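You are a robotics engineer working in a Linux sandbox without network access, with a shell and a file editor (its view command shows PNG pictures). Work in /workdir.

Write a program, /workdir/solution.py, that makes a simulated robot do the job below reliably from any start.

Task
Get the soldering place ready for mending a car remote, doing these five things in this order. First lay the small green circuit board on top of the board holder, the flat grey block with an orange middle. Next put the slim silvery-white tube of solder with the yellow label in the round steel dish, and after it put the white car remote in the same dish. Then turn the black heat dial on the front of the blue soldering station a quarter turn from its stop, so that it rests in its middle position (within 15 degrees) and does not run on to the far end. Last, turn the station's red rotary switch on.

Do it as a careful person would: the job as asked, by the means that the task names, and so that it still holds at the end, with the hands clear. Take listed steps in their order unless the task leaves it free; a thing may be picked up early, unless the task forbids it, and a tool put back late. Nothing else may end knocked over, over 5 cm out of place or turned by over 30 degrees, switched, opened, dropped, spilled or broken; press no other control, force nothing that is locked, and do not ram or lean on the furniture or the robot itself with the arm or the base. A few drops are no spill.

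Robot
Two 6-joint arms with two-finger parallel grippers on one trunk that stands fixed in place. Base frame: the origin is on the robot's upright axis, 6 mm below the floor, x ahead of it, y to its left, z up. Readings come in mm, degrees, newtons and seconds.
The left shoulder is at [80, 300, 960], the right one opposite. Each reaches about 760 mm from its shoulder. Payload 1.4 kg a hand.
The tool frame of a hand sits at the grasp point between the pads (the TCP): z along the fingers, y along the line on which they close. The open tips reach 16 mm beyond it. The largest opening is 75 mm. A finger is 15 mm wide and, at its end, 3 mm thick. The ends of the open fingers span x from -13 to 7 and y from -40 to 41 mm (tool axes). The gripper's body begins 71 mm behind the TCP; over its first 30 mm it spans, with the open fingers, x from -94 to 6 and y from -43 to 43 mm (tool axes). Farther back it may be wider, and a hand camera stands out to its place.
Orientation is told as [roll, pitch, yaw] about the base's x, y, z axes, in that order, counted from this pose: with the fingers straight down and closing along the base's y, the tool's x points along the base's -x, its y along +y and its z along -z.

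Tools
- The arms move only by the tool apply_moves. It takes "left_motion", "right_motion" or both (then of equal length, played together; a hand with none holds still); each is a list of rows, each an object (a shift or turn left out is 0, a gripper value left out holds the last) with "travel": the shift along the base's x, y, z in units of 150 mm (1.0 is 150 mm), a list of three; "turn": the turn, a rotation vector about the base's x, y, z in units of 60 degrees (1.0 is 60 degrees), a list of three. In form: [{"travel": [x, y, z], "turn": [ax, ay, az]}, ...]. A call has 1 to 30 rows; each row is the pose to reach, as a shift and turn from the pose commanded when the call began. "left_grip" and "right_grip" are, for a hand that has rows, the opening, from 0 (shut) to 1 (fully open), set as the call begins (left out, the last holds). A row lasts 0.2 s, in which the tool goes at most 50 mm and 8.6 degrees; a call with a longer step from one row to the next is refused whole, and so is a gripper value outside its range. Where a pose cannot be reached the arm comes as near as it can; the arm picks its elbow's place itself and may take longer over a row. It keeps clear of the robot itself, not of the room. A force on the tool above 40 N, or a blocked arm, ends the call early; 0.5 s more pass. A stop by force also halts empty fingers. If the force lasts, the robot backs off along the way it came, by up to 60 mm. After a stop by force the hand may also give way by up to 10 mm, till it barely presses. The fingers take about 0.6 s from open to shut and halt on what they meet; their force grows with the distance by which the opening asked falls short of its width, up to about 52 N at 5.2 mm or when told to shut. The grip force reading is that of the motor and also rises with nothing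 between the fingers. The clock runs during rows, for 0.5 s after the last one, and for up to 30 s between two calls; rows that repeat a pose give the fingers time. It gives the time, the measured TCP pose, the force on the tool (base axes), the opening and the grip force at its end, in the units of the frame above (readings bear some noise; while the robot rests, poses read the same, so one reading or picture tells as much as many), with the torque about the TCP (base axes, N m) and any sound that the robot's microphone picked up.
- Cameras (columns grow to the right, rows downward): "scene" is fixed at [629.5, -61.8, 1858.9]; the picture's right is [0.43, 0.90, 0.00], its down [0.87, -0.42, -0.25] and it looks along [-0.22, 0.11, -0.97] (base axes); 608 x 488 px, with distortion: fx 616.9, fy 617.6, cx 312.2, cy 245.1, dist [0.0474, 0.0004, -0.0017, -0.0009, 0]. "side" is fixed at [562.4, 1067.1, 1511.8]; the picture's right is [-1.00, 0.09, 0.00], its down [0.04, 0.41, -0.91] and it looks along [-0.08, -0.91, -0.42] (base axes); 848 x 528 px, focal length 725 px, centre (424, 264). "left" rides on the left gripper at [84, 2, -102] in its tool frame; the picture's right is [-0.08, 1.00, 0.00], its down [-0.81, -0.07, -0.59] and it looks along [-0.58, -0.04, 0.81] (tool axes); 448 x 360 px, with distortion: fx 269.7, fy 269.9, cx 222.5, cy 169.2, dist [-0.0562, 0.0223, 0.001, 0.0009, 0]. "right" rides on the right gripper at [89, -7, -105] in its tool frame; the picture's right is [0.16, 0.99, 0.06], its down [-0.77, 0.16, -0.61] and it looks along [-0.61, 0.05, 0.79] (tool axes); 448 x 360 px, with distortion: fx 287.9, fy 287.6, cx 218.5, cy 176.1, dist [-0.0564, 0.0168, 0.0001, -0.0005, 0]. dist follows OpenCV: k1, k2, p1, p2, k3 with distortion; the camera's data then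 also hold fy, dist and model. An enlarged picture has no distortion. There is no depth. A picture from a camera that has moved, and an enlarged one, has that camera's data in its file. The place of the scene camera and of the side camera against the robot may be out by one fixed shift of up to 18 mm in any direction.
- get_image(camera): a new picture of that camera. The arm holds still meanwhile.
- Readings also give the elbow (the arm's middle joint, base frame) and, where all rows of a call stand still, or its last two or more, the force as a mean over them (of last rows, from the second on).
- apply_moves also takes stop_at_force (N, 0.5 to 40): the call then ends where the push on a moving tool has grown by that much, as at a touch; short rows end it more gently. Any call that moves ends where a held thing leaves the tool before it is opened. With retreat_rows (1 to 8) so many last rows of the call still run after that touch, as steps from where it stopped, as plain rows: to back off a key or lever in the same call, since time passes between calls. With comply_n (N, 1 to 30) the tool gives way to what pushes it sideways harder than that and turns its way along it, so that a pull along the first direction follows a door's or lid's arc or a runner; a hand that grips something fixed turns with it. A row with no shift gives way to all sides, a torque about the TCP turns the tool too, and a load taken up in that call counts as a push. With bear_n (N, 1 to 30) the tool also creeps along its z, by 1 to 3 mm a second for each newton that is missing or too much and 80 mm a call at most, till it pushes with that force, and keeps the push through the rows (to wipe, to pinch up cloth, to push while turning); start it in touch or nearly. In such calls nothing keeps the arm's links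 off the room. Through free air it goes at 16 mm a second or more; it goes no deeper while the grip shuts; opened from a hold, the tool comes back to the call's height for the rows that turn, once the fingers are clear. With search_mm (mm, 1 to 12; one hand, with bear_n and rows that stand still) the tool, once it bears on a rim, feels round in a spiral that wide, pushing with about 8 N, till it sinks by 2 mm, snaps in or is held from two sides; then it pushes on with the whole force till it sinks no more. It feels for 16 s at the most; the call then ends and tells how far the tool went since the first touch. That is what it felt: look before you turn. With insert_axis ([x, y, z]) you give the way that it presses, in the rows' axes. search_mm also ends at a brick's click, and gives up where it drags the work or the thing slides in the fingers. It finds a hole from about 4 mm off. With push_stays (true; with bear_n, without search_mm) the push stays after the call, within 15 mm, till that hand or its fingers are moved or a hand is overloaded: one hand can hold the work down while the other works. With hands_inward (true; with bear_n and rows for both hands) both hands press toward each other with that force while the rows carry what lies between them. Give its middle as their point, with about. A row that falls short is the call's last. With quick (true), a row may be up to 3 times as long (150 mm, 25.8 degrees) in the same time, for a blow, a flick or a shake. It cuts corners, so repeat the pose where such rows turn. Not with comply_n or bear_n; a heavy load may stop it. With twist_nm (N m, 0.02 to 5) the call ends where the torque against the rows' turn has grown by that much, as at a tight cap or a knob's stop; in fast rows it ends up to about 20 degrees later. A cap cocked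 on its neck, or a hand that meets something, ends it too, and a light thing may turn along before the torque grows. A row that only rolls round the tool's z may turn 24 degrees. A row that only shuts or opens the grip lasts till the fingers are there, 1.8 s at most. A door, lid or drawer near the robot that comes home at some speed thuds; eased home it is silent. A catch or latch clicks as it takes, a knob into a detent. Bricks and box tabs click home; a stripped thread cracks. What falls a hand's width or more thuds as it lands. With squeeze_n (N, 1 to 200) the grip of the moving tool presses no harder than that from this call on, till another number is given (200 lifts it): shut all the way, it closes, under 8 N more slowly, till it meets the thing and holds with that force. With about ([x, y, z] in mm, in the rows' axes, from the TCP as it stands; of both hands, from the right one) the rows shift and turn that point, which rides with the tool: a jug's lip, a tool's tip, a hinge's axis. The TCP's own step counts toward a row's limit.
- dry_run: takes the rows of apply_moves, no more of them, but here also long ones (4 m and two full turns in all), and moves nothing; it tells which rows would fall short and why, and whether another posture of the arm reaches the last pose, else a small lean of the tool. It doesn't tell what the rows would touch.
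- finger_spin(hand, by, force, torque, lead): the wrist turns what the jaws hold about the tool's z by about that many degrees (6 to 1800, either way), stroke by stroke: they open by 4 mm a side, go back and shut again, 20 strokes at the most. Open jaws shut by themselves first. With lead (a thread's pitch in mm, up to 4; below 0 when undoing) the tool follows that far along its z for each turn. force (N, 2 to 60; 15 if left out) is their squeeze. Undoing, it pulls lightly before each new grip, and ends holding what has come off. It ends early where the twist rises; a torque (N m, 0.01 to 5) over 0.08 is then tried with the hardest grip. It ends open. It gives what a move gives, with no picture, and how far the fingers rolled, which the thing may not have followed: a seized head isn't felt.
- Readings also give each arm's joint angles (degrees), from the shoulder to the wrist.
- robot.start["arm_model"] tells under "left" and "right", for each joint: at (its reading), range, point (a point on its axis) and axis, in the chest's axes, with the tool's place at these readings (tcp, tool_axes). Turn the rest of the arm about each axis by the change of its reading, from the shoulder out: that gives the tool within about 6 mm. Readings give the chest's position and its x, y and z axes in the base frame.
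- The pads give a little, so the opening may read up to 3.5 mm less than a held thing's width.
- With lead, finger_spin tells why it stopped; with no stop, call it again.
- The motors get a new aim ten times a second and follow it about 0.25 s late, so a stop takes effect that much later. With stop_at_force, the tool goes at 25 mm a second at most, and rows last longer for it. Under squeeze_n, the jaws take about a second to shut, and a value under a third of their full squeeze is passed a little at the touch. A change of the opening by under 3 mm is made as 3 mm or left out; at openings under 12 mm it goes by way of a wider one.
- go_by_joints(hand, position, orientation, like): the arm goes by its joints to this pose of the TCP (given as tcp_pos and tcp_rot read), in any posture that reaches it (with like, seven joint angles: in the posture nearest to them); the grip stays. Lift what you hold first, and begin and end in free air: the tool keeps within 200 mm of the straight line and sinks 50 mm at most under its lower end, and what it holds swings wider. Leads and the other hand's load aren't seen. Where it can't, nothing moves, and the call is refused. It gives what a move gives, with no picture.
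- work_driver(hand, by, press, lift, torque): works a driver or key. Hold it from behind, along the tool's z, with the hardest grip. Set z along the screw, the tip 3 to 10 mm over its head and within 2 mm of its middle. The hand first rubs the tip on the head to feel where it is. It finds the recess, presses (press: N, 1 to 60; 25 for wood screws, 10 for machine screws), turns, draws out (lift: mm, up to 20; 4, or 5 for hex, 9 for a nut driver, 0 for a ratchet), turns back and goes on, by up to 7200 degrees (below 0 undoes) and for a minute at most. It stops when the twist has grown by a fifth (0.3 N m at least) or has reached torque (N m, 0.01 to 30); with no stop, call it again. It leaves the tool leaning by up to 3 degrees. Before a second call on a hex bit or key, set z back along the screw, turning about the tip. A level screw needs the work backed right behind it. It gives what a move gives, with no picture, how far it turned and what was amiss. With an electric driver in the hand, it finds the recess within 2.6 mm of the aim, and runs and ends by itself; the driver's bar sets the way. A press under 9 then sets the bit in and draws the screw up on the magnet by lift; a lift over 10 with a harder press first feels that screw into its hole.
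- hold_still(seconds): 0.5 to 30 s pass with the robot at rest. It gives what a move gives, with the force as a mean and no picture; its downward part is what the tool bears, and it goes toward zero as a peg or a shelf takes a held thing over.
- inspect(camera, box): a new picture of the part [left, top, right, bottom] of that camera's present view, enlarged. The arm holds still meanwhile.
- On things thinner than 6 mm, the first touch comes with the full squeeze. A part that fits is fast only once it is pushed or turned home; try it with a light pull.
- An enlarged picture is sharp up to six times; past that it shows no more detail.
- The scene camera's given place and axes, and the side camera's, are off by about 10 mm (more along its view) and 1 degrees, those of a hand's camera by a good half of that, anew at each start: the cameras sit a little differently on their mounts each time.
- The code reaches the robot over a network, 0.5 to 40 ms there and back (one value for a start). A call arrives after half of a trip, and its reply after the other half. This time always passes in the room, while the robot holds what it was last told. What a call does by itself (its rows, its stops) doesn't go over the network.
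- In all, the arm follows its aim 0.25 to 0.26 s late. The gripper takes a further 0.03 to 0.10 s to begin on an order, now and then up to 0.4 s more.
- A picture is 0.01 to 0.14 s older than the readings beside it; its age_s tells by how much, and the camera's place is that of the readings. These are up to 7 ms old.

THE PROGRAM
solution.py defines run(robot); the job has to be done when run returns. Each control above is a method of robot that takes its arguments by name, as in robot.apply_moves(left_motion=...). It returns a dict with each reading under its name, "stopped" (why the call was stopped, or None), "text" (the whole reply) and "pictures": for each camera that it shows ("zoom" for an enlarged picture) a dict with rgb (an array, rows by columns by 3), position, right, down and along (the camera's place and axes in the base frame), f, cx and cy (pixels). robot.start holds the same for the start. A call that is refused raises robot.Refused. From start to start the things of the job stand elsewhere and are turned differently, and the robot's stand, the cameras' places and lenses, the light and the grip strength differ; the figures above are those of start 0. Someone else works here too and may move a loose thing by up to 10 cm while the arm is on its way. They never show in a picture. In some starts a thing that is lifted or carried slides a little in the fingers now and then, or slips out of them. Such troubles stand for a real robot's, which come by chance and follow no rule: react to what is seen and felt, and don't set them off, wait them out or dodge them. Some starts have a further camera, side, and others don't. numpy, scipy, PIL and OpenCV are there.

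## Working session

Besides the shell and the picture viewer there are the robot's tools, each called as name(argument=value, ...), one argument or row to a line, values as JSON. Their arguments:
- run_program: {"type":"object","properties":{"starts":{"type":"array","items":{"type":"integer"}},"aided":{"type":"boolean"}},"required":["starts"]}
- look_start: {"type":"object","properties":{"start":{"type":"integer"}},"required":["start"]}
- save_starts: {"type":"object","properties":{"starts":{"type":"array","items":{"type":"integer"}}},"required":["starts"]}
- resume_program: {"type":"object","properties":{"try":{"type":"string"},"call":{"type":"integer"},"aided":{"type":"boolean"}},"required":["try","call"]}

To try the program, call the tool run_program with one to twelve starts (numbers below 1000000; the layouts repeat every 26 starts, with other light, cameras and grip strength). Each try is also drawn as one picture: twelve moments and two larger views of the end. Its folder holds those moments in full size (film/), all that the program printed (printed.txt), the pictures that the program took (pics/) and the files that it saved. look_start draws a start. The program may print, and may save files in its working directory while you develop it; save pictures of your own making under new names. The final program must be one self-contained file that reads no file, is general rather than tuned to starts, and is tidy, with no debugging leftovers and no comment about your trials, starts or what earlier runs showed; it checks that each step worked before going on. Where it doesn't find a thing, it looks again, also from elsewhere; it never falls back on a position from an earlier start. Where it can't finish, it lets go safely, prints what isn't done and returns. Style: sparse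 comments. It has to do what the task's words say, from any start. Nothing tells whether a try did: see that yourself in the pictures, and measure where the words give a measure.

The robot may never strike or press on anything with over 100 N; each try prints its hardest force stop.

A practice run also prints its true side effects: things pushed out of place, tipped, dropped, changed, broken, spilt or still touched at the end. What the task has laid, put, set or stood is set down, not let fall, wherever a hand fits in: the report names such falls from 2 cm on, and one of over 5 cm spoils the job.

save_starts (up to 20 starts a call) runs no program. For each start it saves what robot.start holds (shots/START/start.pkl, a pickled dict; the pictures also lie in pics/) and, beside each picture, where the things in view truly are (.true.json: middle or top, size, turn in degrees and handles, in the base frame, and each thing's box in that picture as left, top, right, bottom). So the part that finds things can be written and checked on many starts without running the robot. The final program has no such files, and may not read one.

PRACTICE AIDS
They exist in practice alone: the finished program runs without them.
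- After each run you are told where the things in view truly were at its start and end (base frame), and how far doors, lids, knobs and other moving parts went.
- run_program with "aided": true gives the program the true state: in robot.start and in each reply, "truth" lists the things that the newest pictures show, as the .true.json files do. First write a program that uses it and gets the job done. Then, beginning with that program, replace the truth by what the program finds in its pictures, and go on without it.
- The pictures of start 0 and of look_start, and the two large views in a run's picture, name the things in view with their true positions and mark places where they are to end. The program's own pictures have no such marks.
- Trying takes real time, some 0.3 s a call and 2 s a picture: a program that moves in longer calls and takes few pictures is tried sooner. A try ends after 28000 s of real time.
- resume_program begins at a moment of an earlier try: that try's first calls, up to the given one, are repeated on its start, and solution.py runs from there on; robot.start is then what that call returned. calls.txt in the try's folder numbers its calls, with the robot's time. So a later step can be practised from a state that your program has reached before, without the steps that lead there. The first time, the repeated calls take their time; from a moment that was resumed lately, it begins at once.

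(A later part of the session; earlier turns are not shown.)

```bash
cd /workdir && ls -la src dev && cat src/a_core.py
```

```text
dev:
total 124
drwxr-xr-x 2 agent agent  4096 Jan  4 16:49 .
drwxr-xr-x 8 agent agent  4096 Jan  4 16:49 ..
-rw-r--r-- 1 agent agent  4662 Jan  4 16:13 base.py
-rw-r--r-- 1 agent agent  1896 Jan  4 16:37 e1.py
-rw-r--r-- 1 agent agent  1078 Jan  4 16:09 k1.py
-rwxr-xr-x 1 agent agent   293 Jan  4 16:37 mk.sh
-rw-r--r-- 1 agent agent  6555 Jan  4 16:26 reg.py
-rw-r--r-- 1 agent agent  2339 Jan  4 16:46 replay.py
-rw-r--r-- 1 agent agent   634 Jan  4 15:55 sheet.py
-rw-r--r-- 1 agent agent   361 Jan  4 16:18 showlog.py
-rw-r--r-- 1 agent agent 39527 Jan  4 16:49 sol.py
-rw-r--r-- 1 agent agent  1077 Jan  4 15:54 summ.py
-rw-r--r-- 1 agent agent   193 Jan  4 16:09 truth.py
-rw-r--r-- 1 agent agent   650 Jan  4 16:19 v1.py
-rw-r--r-- 1 agent agent   874 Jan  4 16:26 v2.py
-rw-r--r-- 1 agent agent  1491 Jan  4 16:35 v3.py
-rw-r--r-- 1 agent agent  1074 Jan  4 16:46 v4.py
-rw-r--r-- 1 agent agent  1667 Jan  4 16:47 v5.py
-rw-r--r-- 1 agent agent  2933 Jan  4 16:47 v6.py
-rw-r--r-- 1 agent agent  1131 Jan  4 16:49 v7.py

src:
total 56
drwxr-xr-x 2 agent agent  4096 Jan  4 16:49 .
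drwxr-xr-x 8 agent agent  4096 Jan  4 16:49 ..
-rw-r--r-- 1 agent agent 19281 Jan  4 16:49 a_core.py
-rw-r--r-- 1 agent agent  7363 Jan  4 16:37 b_rig.py
-rw-r--r-- 1 agent agent 12883 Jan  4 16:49 c_vision.py
-rw-r--r-- 1 agent agent  1168 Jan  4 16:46 dev.py
"""Gets the soldering place ready: board on holder, solder and remote in dish, dial to middle, switch on.

Lengths are in mm and angles in degrees. Arms and cameras are first calibrated against each other by
matching the bench's wood grain between their pictures; all later work is done in that common frame.
"""
import itertools

import cv2
import numpy as np
from scipy import ndimage
from scipy.optimize import least_squares, minimize
from scipy.spatial.transform import Rotation

SIDES = {"left": 1, "right": -1}
UP = np.array([0.0, 0.0, 1.0])
TOOL_DOWN = np.diag([-1.0, 1.0, -1.0])
UPPER_ARM, FOREARM, WRIST, HAND, FINGER_OFFSET, ELBOW_BEND = 264.0, 252.2, 74.0, 166.3, 44.0, 13.76
JOINT_LOW = np.array([-148.0, -88, 2, -88, 2, -118])
JOINT_HIGH = np.array([173.0, 118, 175, 88, 178, 118])
FULL_GAP = 75.0
BENCH_GUESS = 900.0
WOOD_TINT = np.array([0.0, 0.145, 0.215])


class Trouble(Exception):
    """A step cannot be finished."""


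# ---------------------------------------------------------------- geometry

def turn(vector):
    return Rotation.from_rotvec(np.array(vector, float), degrees=True).as_matrix()


def about(axis, angle):
    c, s = np.cos(np.radians(angle)), np.sin(np.radians(angle))
    k = "xyz".index(axis)
    i, j = (k + 1) % 3, (k + 2) % 3
    m = np.zeros(np.shape(angle) + (3, 3))
    m[..., k, k], m[..., i, i], m[..., j, j], m[..., i, j], m[..., j, i] = 1, c, c, -s, s
    return m


def turn_between(start, end):
    return Rotation.from_matrix(end @ start.T).as_rotvec(degrees=True)


def heading(angle):
    return about("z", angle)[..., 0]


def bearing(vector):
    return np.degrees(np.arctan2(vector[1], vector[0]))


def wrap(angle, period=360.0):
    return (angle + period / 2) % period - period / 2


def hand_axes(head, lean, roll=0.0, bank=0.0):
    """Tool axes with the fingers leaning from straight down toward the heading."""
    return about("z", head) @ about("x", bank) @ about("y", -lean) @ TOOL_DOWN @ about("z", roll)


def arm_base(sign):
    return np.array([60.0, 300.0 * sign, 960.0])


def forward(sign, q):
    axes = about("z", -sign * q[0])
    point = arm_base(sign) + 20 * axes[:, 0]
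    for angle, length in ((q[1], UPPER_ARM), (q[2] - ELBOW_BEND, FOREARM), (q[3] + ELBOW_BEND, WRIST)):
        axes = axes @ about("y", angle)
        point = point + length * axes[:, 2]
    axes = axes @ about("x", -sign * (q[4] - 90)) @ about("z", -sign * q[5])
    return point + axes @ [FINGER_OFFSET, 0, HAND], axes


def inverse(sign, point, axes):
    """Joint angles of one or many tool poses, and the reach that is left over."""
    x, z = axes[..., 0], axes[..., 2]
    wrist = point - FINGER_OFFSET * x - HAND * z - arm_base(sign)
    head = np.arctan2(wrist[..., 1], wrist[..., 0])
    c, s = np.cos(head), np.sin(head)
    pitch = np.arctan2(z[..., 0] * c + z[..., 1] * s, z[..., 2])
    out = np.hypot(wrist[..., 0], wrist[..., 1]) - 20 - WRIST * np.sin(pitch)
    up = wrist[..., 2] - WRIST * np.cos(pitch)
    span = np.hypot(out, up)
    bend = np.arccos(np.clip((span ** 2 - UPPER_ARM ** 2 - FOREARM ** 2) / (2 * UPPER_ARM * FOREARM), -1, 0.998))
    shoulder = np.arctan2(out, up) - np.arctan2(FOREARM * np.sin(bend), UPPER_ARM + FOREARM * np.cos(bend))
    level = np.stack([np.cos(pitch) * c, np.cos(pitch) * s, -np.sin(pitch)], -1)
    roll = np.arctan2(np.sum(np.cross(level, x) * z, -1), np.sum(level * x, -1))
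    swing = np.arcsin(np.clip(z[..., 1] * c - z[..., 0] * s, -1, 1))
    q = np.stack([-sign * head, shoulder, bend, wrap(pitch - shoulder - bend, 2 * np.pi), sign * swing, -sign * roll], -1)
    return np.degrees(q) + [0, 0, ELBOW_BEND, -ELBOW_BEND, 90, 0], UPPER_ARM + FOREARM - span


def joint_error(fit, q):
    """True minus read joint angles: fixed offsets, and sag that grows with the lever of the arm's weight."""
    wrist = 0.12 * np.sin(np.radians(q[..., 1] + q[..., 2] + q[..., 3]))
    elbow = wrist + 0.48 * np.sin(np.radians(q[..., 1] + q[..., 2] - ELBOW_BEND))
    shoulder = elbow + 0.78 * np.sin(np.radians(q[..., 1]))
    none = np.zeros_like(wrist)
    return fit[:6] + np.stack([none, fit[6] * shoulder, fit[7] * elbow, fit[8] * wrist, none, none], -1)


def true_pose(sign, fit, q, point, axes):
    read_point, read_axes = forward(sign, q)
    real_point, real_axes = forward(sign, q + joint_error(fit, q))
    return point + real_point - read_point, real_axes @ read_axes.T @ axes


# ---------------------------------------------------------------- arms

class Arm:
    """One arm, moved by true poses. fit: 6 joint offsets, 3 sags, the camera's shift and turn on its mount."""

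    def __init__(self, robot, side):
        self.robot, self.side, self.sign = robot, side, SIDES[side]
        self.fit = np.zeros(15)
        self.shift = np.zeros(3)
        self.trim = np.zeros(6)
        self.parked = False
        self.read(robot.start)
        self.command = self.reading

    def read(self, reply):
        side = self.side
        angles = Rotation.from_euler("xyz", reply[side + "_tcp_rot"], degrees=True)
        self.reading = np.array(reply[side + "_tcp_pos"], float), angles.as_matrix() @ TOOL_DOWN
        self.q = np.delete(np.array(reply[side + "_joint angles"], float), 2)
        self.gap = reply[side + "_finger_gap"]
        self.force = np.array(reply[side + "_wrist_force"], float)

    def pose(self):
        point, axes = true_pose(self.sign, self.fit, self.q, *self.reading)
        return point + self.shift, axes

    def joints(self, point, axes):
        q, spare = inverse(self.sign, point - self.shift, axes)
        return q - joint_error(self.fit, q - self.fit[:6]), spare

    def reaches(self, point, axes, spare=6.0, margin=3.0):
        q, left = self.joints(point, axes)
        return (left > spare) & np.all((q > JOINT_LOW + margin) & (q < JOINT_HIGH - margin), -1)

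    def play(self, path, gap=None, **options):
        """Runs through commanded joint angles, one row each. False if the robot cut the motion short."""
        poses = [forward(self.sign, np.clip(q, JOINT_LOW + 0.5, JOINT_HIGH - 0.5)) for q in path]
        rows = [row for start, end in zip([self.command] + poses, poses) for row in between(start, end, 48, 8.4)]
        if gap is not None:
            options[self.side + "_grip"] = float(np.clip(gap / FULL_GAP, 0, 1))
        for first in range(0, len(rows), 30):
            part = rows[first:first + 30]
            options[self.side + "_motion"] = [{"travel": ((point - self.command[0]) / 150).tolist(),
                                               "turn": (turn_between(self.command[1], axes) / 60).tolist()}
                                              for point, axes in part]
            reply = self.robot.apply_moves(**options)
            self.read(reply)
            if reply["stopped"] or "out of reach" in reply["text"]:
                self.command = self.reading
                return False
            self.command = part[-1]
        return True

    def glide(self, *poses, step=30.0, **options):
        """Straight lines through true poses."""
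        starts = [self.pose()] + list(poses)
        rows = [row for start, end in zip(starts, poses) for row in between(start, end, step, 7.5)]
        return self.play([self.joints(*row)[0] + self.trim for row in rows], **options)

    def swing(self, point, axes, **options):
        """A move by the joints, for free air."""
        self.parked, self.trim = False, np.zeros(6)
        start, end = inverse(self.sign, *self.command)[0], self.joints(point, axes)[0]
        poses = [forward(self.sign, q) for q in np.linspace(start, end, 11)]
        count = 10 * max(max(np.linalg.norm(b[0] - a[0]) / 42, np.linalg.norm(turn_between(a[1], b[1])) / 8)
                         for a, b in zip(poses, poses[1:]))
        return self.play(list(np.linspace(start, end, int(count) + 2)[1:]) + [end], **options)

    def lag(self, point, axes):
        """Joint angles still missing to a true pose."""
        return self.joints(point, axes)[0] - self.joints(*self.pose())[0]

    def settle(self, point, axes, within=1.0, tries=6):
        """Trims the command until joint friction no longer keeps the tool off the pose."""
        for _ in range(tries):
            if np.linalg.norm(point - self.pose()[0]) < within:
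                break
            self.trim = np.clip(self.trim + self.lag(point, axes), -2.5, 2.5)
            self.glide((point, axes))

    def grip(self, gap, rows=4, **options):
        return self.play([inverse(self.sign, *self.command)[0]] * rows, gap=gap, **options)

    def anchor(self):
        """In free air: makes the commanded pose known exactly."""
        point, axes = self.reading
        angles = Rotation.from_matrix(axes @ TOOL_DOWN).as_euler("xyz", degrees=True)
        try:
            self.read(self.robot.go_by_joints(hand=self.side, position=point.tolist(), orientation=angles.tolist(),
                                              like=np.insert(self.q, 2, 0).tolist()))
            self.command = point, axes
        except self.robot.Refused:
            pass

    def park(self):
        if self.parked:
            return
        point, axes = self.pose()
        if point[2] < BENCH_GUESS + 95:
            self.glide((np.r_[point[:2], BENCH_GUESS + 105], axes))
        self.shift = np.zeros(3)
        self.swing(np.array([215.0, 500.0 * self.sign, BENCH_GUESS + 150]), hand_axes(52 * self.sign, 15))
        self.anchor()
        self.parked = True


def between(start, end, step, angle):
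    shift, twist = end[0] - start[0], turn_between(start[1], end[1])
    count = int(max(np.linalg.norm(shift) / step, np.linalg.norm(twist) / angle)) + 1
    return [(start[0] + shift * k / count, turn(twist * k / count) @ start[1]) for k in range(1, count)] + [end]


# ---------------------------------------------------------------- pictures

class View:
    """An undistorted picture and its camera; axes holds right, down and along as columns."""

    def __init__(self, picture):
        self.lens = np.array([[picture["f"], 0, picture["cx"]],
                              [0, picture.get("fy", picture["f"]), picture["cy"]], [0, 0, 1.0]])
        self.rgb = np.ascontiguousarray(picture["rgb"], np.uint8)
        self.size = np.array(self.rgb.shape[1::-1])
        if picture.get("dist") is not None:
            maps = cv2.initUndistortRectifyMap(self.lens, np.array(picture["dist"], float), None, self.lens,
                                               tuple(self.size), cv2.CV_32FC1)
            self.rgb = cv2.remap(self.rgb, *maps, cv2.INTER_LINEAR, borderMode=cv2.BORDER_REPLICATE)
        self.place = np.array(picture["position"], float)
        self.axes = Rotation.from_matrix(np.c_[picture["right"], picture["down"], picture["along"]]).as_matrix()

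    def moved(self, change):
        view = object.__new__(View)
        view.__dict__.update(self.__dict__, place=self.place + change[:3], axes=turn(change[3:6]) @ self.axes)
        return view

    def project(self, points):
        seen = (points - self.place) @ self.axes @ self.lens.T
        return seen[..., :2] / np.maximum(seen[..., 2:], 1e-3)

    def shows(self, points, border=2):
        pixels = self.project(points)
        return np.all((pixels > border) & (pixels < self.size - 1 - border), -1)

    def rays(self, pixels):
        return np.insert(np.asarray(pixels, float), 2, 1, -1) @ np.linalg.inv(self.lens).T @ self.axes.T

    def on_level(self, pixels, height):
        rays = self.rays(pixels)
        return self.place + rays * (height - self.place[2]) / rays[..., 2:]

    def plan(self, image, corner, shape, cell):
        """The image laid onto a level plane (rows along x, columns along y), and where it reaches."""
        warp = self.lens @ self.axes.T @ np.c_[[0, cell, 0], [cell, 0, 0], corner - self.place]
        flags = cv2.INTER_LINEAR | cv2.WARP_INVERSE_MAP
        inside = cv2.warpPerspective(np.full(image.shape[:2], 255, np.uint8), warp, shape[::-1], flags=flags) == 255
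        ahead = warp[2, 0] * np.arange(shape[1]) + warp[2, 1] * np.arange(shape[0])[:, None] + warp[2, 2] > 0
        return cv2.warpPerspective(image, warp, shape[::-1], flags=flags), inside & ahead


def blur(image, sigma):
    return cv2.GaussianBlur(image.astype(np.float32), (0, 0), sigma)


def disc(radius):
    size = 2 * max(int(round(radius)), 1) + 1
    return cv2.getStructuringElement(cv2.MORPH_ELLIPSE, (size, size))


def morph(mask, operation, radius):
    return cv2.morphologyEx(mask.astype(np.uint8), operation, disc(radius)) > 0


def tones(rgb, sigma=1.0):
    """Log brightness, log red over green and log green over blue."""
    logs = np.log(blur(rgb, sigma) + 4)
    return np.dstack([logs.mean(2), logs[..., 0] - logs[..., 1], logs[..., 1] - logs[..., 2]])


def wood_mask(tone, wood):
    off = tone - wood
    return (np.hypot(off[..., 1], off[..., 2]) < 0.14) & (off[..., 0] > -0.8) & (off[..., 0] < 0.45)


def grain(brightness, mask, fine, coarse):
    """Band-passed texture of even contrast within the mask."""
    weight = mask.astype(np.float32)

    def smooth(image, sigma):
        return blur(image * weight, sigma) / np.maximum(blur(weight, sigma), 1e-3)

    band = smooth(brightness, fine) - smooth(brightness, coarse)
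    band -= smooth(band, coarse)
    return weight * band / np.sqrt(smooth(band * band, 2 * coarse) + 0.004 ** 2)


class GrainMap:
    """The bench's wood grain as the scene camera sees it; places a hand camera by matching its picture."""

    CORNER, SHAPE, PATCH = np.array([280.0, -600.0]), (640, 1120), 360

    def __init__(self, views, height):
        self.height = height
        middle = np.zeros(self.SHAPE, bool)
        middle[180:460, 200:950] = True
        self.texture, count = np.zeros(self.SHAPE + (2,), np.float32), np.zeros(self.SHAPE, np.float32)
        plans = [view.plan(tones(view.rgb), np.r_[self.CORNER, height], self.SHAPE, 1.0) for view in views]
        wood = np.median(np.concatenate([tone[inside & middle] for tone, inside in plans]), 0)
        for tone, inside in plans:
            mask = morph(morph(inside & wood_mask(tone, wood), cv2.MORPH_CLOSE, 1), cv2.MORPH_ERODE, 3)
            self.texture += np.dstack([grain(tone[..., 0], mask, 2.3, 8), grain(tone[..., 0], mask, 1.0, 5)])
            count += mask
        self.texture = np.dstack([self.texture / np.maximum(count, 1)[..., None], count > 0]).astype(np.float32)

    def cut(self, corner, count, cell):
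        start = corner[:2] - self.CORNER
        return cv2.warpAffine(self.texture, np.array([[cell, 0, start[1]], [0, cell, start[0]]]), (count, count),
                              flags=cv2.INTER_LINEAR | cv2.WARP_INVERSE_MAP)

    def wood(self, view, tone):
        """The wood's tone in a view, and the pixels that show the bench top; None if too little of it shows."""
        pixels = np.dstack(np.meshgrid(np.arange(view.size[0]), np.arange(view.size[1])))
        rays = view.rays(pixels)
        steep = -rays[..., 2] > 0.28 * np.linalg.norm(rays, axis=2)
        spots = (view.on_level(pixels[steep], self.height)[:, :2] - self.CORNER).T
        samples = tone[steep][ndimage.map_coordinates(self.texture[..., 2], spots, order=0) > 0]
        if len(samples) < 3000:
            return None
        warmth = samples[:, 1] + samples[:, 2]
        wood = np.median(samples[warmth > np.percentile(warmth, 80) - 0.17], 0)
        return wood, morph(morph(steep & wood_mask(tone, wood), cv2.MORPH_CLOSE, 1), cv2.MORPH_ERODE, 3)

    def colours(self, view):
        """The view's tones with the colour cast taken out and the brightness told against the wood nearby."""
        tone = tones(view.rgb)
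        found = self.wood(view, tone)
        if found is None:
            return tone - [np.median(tone[..., 0]), 0, 0]
        wood, mask = found
        tone = tone - wood
        tone[..., 0] -= blur(tone[..., 0] * mask, 25) / (blur(mask, 25) + 0.01)
        return tone + WOOD_TINT * np.clip((wood[1] + wood[2]) / WOOD_TINT.sum(), 1, 2) ** 0.5

    def locate(self, view, wide):
        """The view at its true place and bench points that it matched, or None."""
        found = self.wood(view, tones(view.rgb))
        if found is None:
            return None
        mask = found[1]
        image = np.dstack([tones(view.rgb, 0.6)[..., 0], mask]).astype(np.float32)
        corner = np.r_[view.place[:2] + 160 * heading(bearing(view.axes[:, 2]))[:2] - self.PATCH / 2, self.height]
        found = [self.align(view, image, corner, guess, 0) for guess in self.guesses(view, image, corner, wide)]
        best = max(found, key=lambda f: f[1] * np.sqrt(len(f[2])))
        change, likeness, points = self.align(view, image, corner, best[0], 1)
        self.last = best[1], likeness, len(points)  #DEV
        if best[1] < 0.55 or likeness < 0.4 or len(points) < 2500:
            return None
        return view.moved(change), points[np.random.default_rng(0).choice(len(points), 24)]

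    def guesses(self, view, image, corner, wide):
        count, reach = self.PATCH // 3, 22 if wide else 5
        texture = self.cut(corner - 3 * reach, count + 2 * reach, 3.0)[..., 0].copy()
        angles = np.arange(-7.5, 8, 2.5) if wide else [-1.5, 0, 1.5]
        found = []
        for change in itertools.product([0.0], [0.0], [-18, -6, 6, 18] if wide else [0], angles, angles, angles):
            change = np.array(change)
            if np.linalg.norm(change[3:]) > 9.5:
                continue
            seen, inside = view.moved(change).plan(image, corner, (count, count), 3.0)
            inside &= seen[..., 1] > 0.99
            score = cv2.matchTemplate(texture, grain(seen[..., 0], inside, 0.8, 8 / 3), cv2.TM_CCORR)
            change[:2] = 3 * (np.array(np.unravel_index(score.argmax(), score.shape)) - reach)
            found.append((score.max() / np.sqrt(inside.sum() + 100), change))
        return [change for _, change in sorted(found, key=lambda f: -f[0])[:8 if wide else 3]]

    def align(self, view, image, corner, change, level):
        cell, fine, coarse = ((3.0, 2.4, 8), (1.5, 1.3, 5))[level]
        count = int(self.PATCH / cell)
        known = self.cut(corner, count, cell)
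        prior = np.diag([0.025] * 3 + [0.25] * 3)
        for _ in range(15):
            moved = view.moved(change)
            seen, mask = moved.plan(image, corner, (count, count), cell)
            mask &= (seen[..., 1] > 0.99) & (known[..., 2] > 0.99)
            seen = grain(seen[..., 0], mask, fine / cell, coarse / cell)
            mask = morph(mask, cv2.MORPH_ERODE, 1)
            points = corner + cell * np.insert(np.argwhere(mask), 2, 0, 1)
            if len(points) * cell ** 2 < 2000:
                return change, 0.0, points
            slope = np.dstack(np.gradient((seen + known[..., level]) / 2, cell))[mask]
            ray = points - moved.place
            slope = np.c_[slope, -np.sum(slope * ray[:, :2], 1) / ray[:, 2]]
            jacobian = np.c_[slope, np.radians(np.cross(ray, slope))]
            error = (seen - known[..., level])[mask]
            weighted = jacobian.T / (1 + error ** 2)
            change = change + 1.4 * np.linalg.solve(weighted @ jacobian + prior, weighted @ error - prior @ change)
        return change, np.corrcoef(seen[mask], known[..., level][mask])[0, 1], points
```

```bash
cd /workdir && cat src/b_rig.py src/dev.py dev/mk.sh
```

```text
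# ---------------------------------------------------------------- calibration

FINGERTIPS = np.array([[1.5, -38.7, 16.0], [1.5, 38.7, 16.0]])
SURVEY_POSES = [(440, 230, 0), (430, 330, -55), (520, 210, 25), (420, 70, 65), (560, 130, -15), (450, 170, -60)]


class Rig:
    """The robot with its arms and cameras in one calibrated frame."""

    SCENE_SPREAD = np.r_[8, 8, 14, [0.8] * 3, 12]
    ARM_SPREAD = np.r_[1.4, 1.2, 1.2, 2.2, 1.6, 1.6, [0.7] * 3, [3.5] * 3, [0.4] * 3]

    def __init__(self, robot):
        self.robot = robot
        self.arms = [Arm(robot, side) for side in SIDES]
        self.overview = View(robot.start["pictures"]["scene"])
        self.scene_fit = np.zeros(7)
        self.matches, self.tips, self.mounts = [], {}, {}
        self.tiles, self.map = [], None
        for arm in self.arms:
            mount = View(robot.start["pictures"][arm.side])
            point, axes = arm.reading
            mount.place, mount.axes = (mount.place - point) @ axes, axes.T @ mount.axes
            self.mounts[arm] = mount

    @property
    def bench(self):
        return BENCH_GUESS + self.scene_fit[6]

    def picture(self, camera, box=None):
        if box is None:
            return View(self.robot.get_image(camera=camera)["pictures"][camera])
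        return View(self.robot.inspect(camera=camera, box=[int(edge) for edge in box])["pictures"]["zoom"])

    def scene_view(self, point=None, radius=0.0):
        box = None if point is None else box_around(self.overview.moved(self.scene_fit), point, radius)
        return self.picture("scene", box).moved(self.scene_fit)

    def scene_tiles(self):
        size = self.overview.size
        corners = [size * start for start in itertools.product([0, 0.45], repeat=2)]
        self.tiles = [self.picture("scene", np.r_[corner, corner + 0.55 * size]) for corner in corners]

    def mounted(self, arm, view):
        """The view, put where the arm's camera is now."""
        mount, view = self.mounts[arm].moved(arm.fit[9:]), view.moved(np.zeros(6))
        point, axes = arm.pose()
        view.place, view.axes = point + axes @ mount.place, axes @ mount.axes
        return view

    def hand_view(self, arm, point=None, radius=0.0):
        box = None if point is None else box_around(self.mounted(arm, self.mounts[arm]), point, radius)
        return self.mounted(arm, self.picture(arm.side, box))

    def placed_view(self, arm):
        """A hand picture that also renews the arm's calibration where the grain can be matched."""
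        view = self.hand_view(arm)
        placed = self.match(arm, view, False)
        if placed is None:
            return view
        self.adjust([arm], False)
        arm.shift = np.zeros(3)
        view, tool = self.mounted(arm, view), arm.pose()[0]
        arm.shift = np.clip(placed.place + placed.axes @ view.axes.T @ (tool - view.place) - tool, -2, 2)
        print('   shift', arm.shift.round(1))  #DEV
        return self.mounted(arm, view)

    def match(self, arm, view, wide):
        found = self.map.locate(view, wide)
        print('   match', arm.side, wide, np.round(getattr(self.map, 'last', 0), 2), found and np.r_[found[0].place - view.place, turn_between(view.axes, found[0].axes)].round(1))  #DEV
        if found is None:
            return None
        placed, points = found
        pixels = placed.project(points)
        tool = placed.axes @ view.axes.T @ (arm.pose()[0] - view.place)
        wobbles = [np.r_[0.7 * axis, 0, 0, 0] for axis in np.eye(3)]
        wobbles += [np.r_[tool - turn(0.22 * axis) @ tool, 0.22 * axis] for axis in np.eye(3)]
        spread = np.array([(placed.moved(wobble).project(points) - pixels).ravel() for wobble in wobbles])
        weight = np.linalg.inv(np.linalg.cholesky(spread.T @ spread + 0.6 ** 2 * np.eye(pixels.size)))
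        in_scene = self.overview.moved(self.scene_fit).project(points)
        self.matches.append((arm, arm.q, arm.reading, pixels, in_scene, weight))
        return placed

    def adjust(self, arms, with_scene):
        """Least squares over all matches for the arms' errors and, if asked, the scene camera and bench height."""
        def split(values):
            return (values[-7:] if with_scene else self.scene_fit), dict(zip(arms, values[:15 * len(arms)].reshape(-1, 15)))

        def errors(values):
            scene_fit, fits = split(values)
            scene = self.overview.moved(scene_fit)
            mounts = {arm: self.mounts[arm].moved(fit[9:]) for arm, fit in fits.items()}
            parts = [scene_fit / self.SCENE_SPREAD] + [fit / self.ARM_SPREAD for fit in fits.values()]
            parts += [(mounts[arm].project(FINGERTIPS) - self.tips[arm]).ravel() / 0.5 for arm in arms if arm in self.tips]
            for arm, q, reading, pixels, in_scene, weight in self.matches:
                if arm in fits:
                    point, axes = true_pose(arm.sign, fits[arm], q, *reading)
                    points = scene.on_level(in_scene, BENCH_GUESS + scene_fit[6])
                    error = weight @ (mounts[arm].project((points - point) @ axes) - pixels).ravel()
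                    parts.append(error / (1 + error @ error / 60) ** 0.25)
            return np.concatenate(parts)

        start = np.concatenate([arm.fit for arm in arms] + [self.scene_fit] * with_scene)
        self.scene_fit, fits = split(least_squares(errors, start, method="lm", ftol=1e-5).x)
        for arm, fit in fits.items():
            arm.fit = fit

    def survey_poses(self, arm):
        for x, y, aside in SURVEY_POSES:
            point = np.array([x, y * arm.sign, self.bench + 120])
            axes = hand_axes(bearing(point - arm_base(arm.sign)) + aside * arm.sign, np.arange(5.0, 60, 2))
            usable = arm.reaches(point, axes, 10, 5)
            if usable.any():
                yield point, axes[usable.argmax()]

    def redraw_map(self):
        self.map = GrainMap([tile.moved(self.scene_fit) for tile in self.tiles], self.bench)

    def calibrate(self):
        for arm in self.arms:
            arm.park()
        self.scene_tiles()
        self.redraw_map()
        for arm in self.arms:
            views, matched = [], 0
            for pose in self.survey_poses(arm):
                arm.swing(*pose, gap=FULL_GAP)
                views.append(self.hand_view(arm))
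                if (matched >= 2 and self.match(arm, views[-1], False)) or self.match(arm, views[-1], True):
                    matched += 1
                    self.adjust(self.arms, True)
                    self.redraw_map()
            arm.park()
            if matched < 2:
                raise Trouble(f"the {arm.side} hand's camera does not recognise the bench")
            tips = find_fingertips(views, self.mounts[arm])
            if tips is not None:
                self.tips[arm] = tips
        self.adjust(self.arms, True)
        self.redraw_map()
        print('scene', self.scene_fit.round(2), 'bench', self.bench, *[a.fit.round(2).tolist() for a in self.arms], list(self.tips.values()))  #DEV


def box_around(view, point, radius):
    half = radius * view.lens[0, 0] / np.linalg.norm(point - view.place) / view.size[1]
    half = view.size * np.clip(half, 0.085, 0.49)
    middle = np.clip(view.project(point), half, view.size - half)
    return np.r_[middle - half, middle + half]


def find_fingertips(views, mount):
    return None




# DEV harness
import pickle, time
np.set_printoptions(suppress=True, linewidth=200, precision=2)
class Rec:
    def __init__(s, robot):
        s.r = robot; s.start = robot.start; s.Refused = robot.Refused; s.log = [('start', {}, robot.start)]
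        s.truth = {t['name']: t for t in robot.start.get('truth', [])}
    def __getattr__(s, name):
        def call(**kw):
            o = getattr(s.r, name)(**kw)
            s.log.append((name, pickle.loads(pickle.dumps(kw)), o))
            s.truth.update({t['name']: t for t in o.get('truth') or []})
            extra = [l for l in o['text'].split('\n') if not l.startswith(('left_', 'right_', 'time', 'chest', 'stops so far', 'stopped in')) and 'joints allow' not in l]
            if name not in ('inspect', 'get_image') and (extra or o['stopped']): print('  !!', len(s.log) - 1, name, o['stopped'], extra)
            return o
        return call
_main = globals().get('experiment') or run
def run(robot):
    rec = Rec(robot); t0 = time.process_time()
    try: _main(rec)
    finally:
        pickle.dump(rec.log, open('log.pkl', 'wb')); print('cpu', round(time.process_time() - t0))
        print('\n' * 3000)
#!/bin/bash
# mk.sh [experiment file]: dev build;  mk.sh final: clean build
cd /workdir
cat src/[a-z]_*.py > dev/sol.py
if [ "$1" = final ]; then grep -v '#DEV' dev/sol.py > solution.py; else cat dev/sol.py $1 src/dev.py > solution.py; fi
python3 -m py_compile solution.py; rm -rf __pycache__
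```

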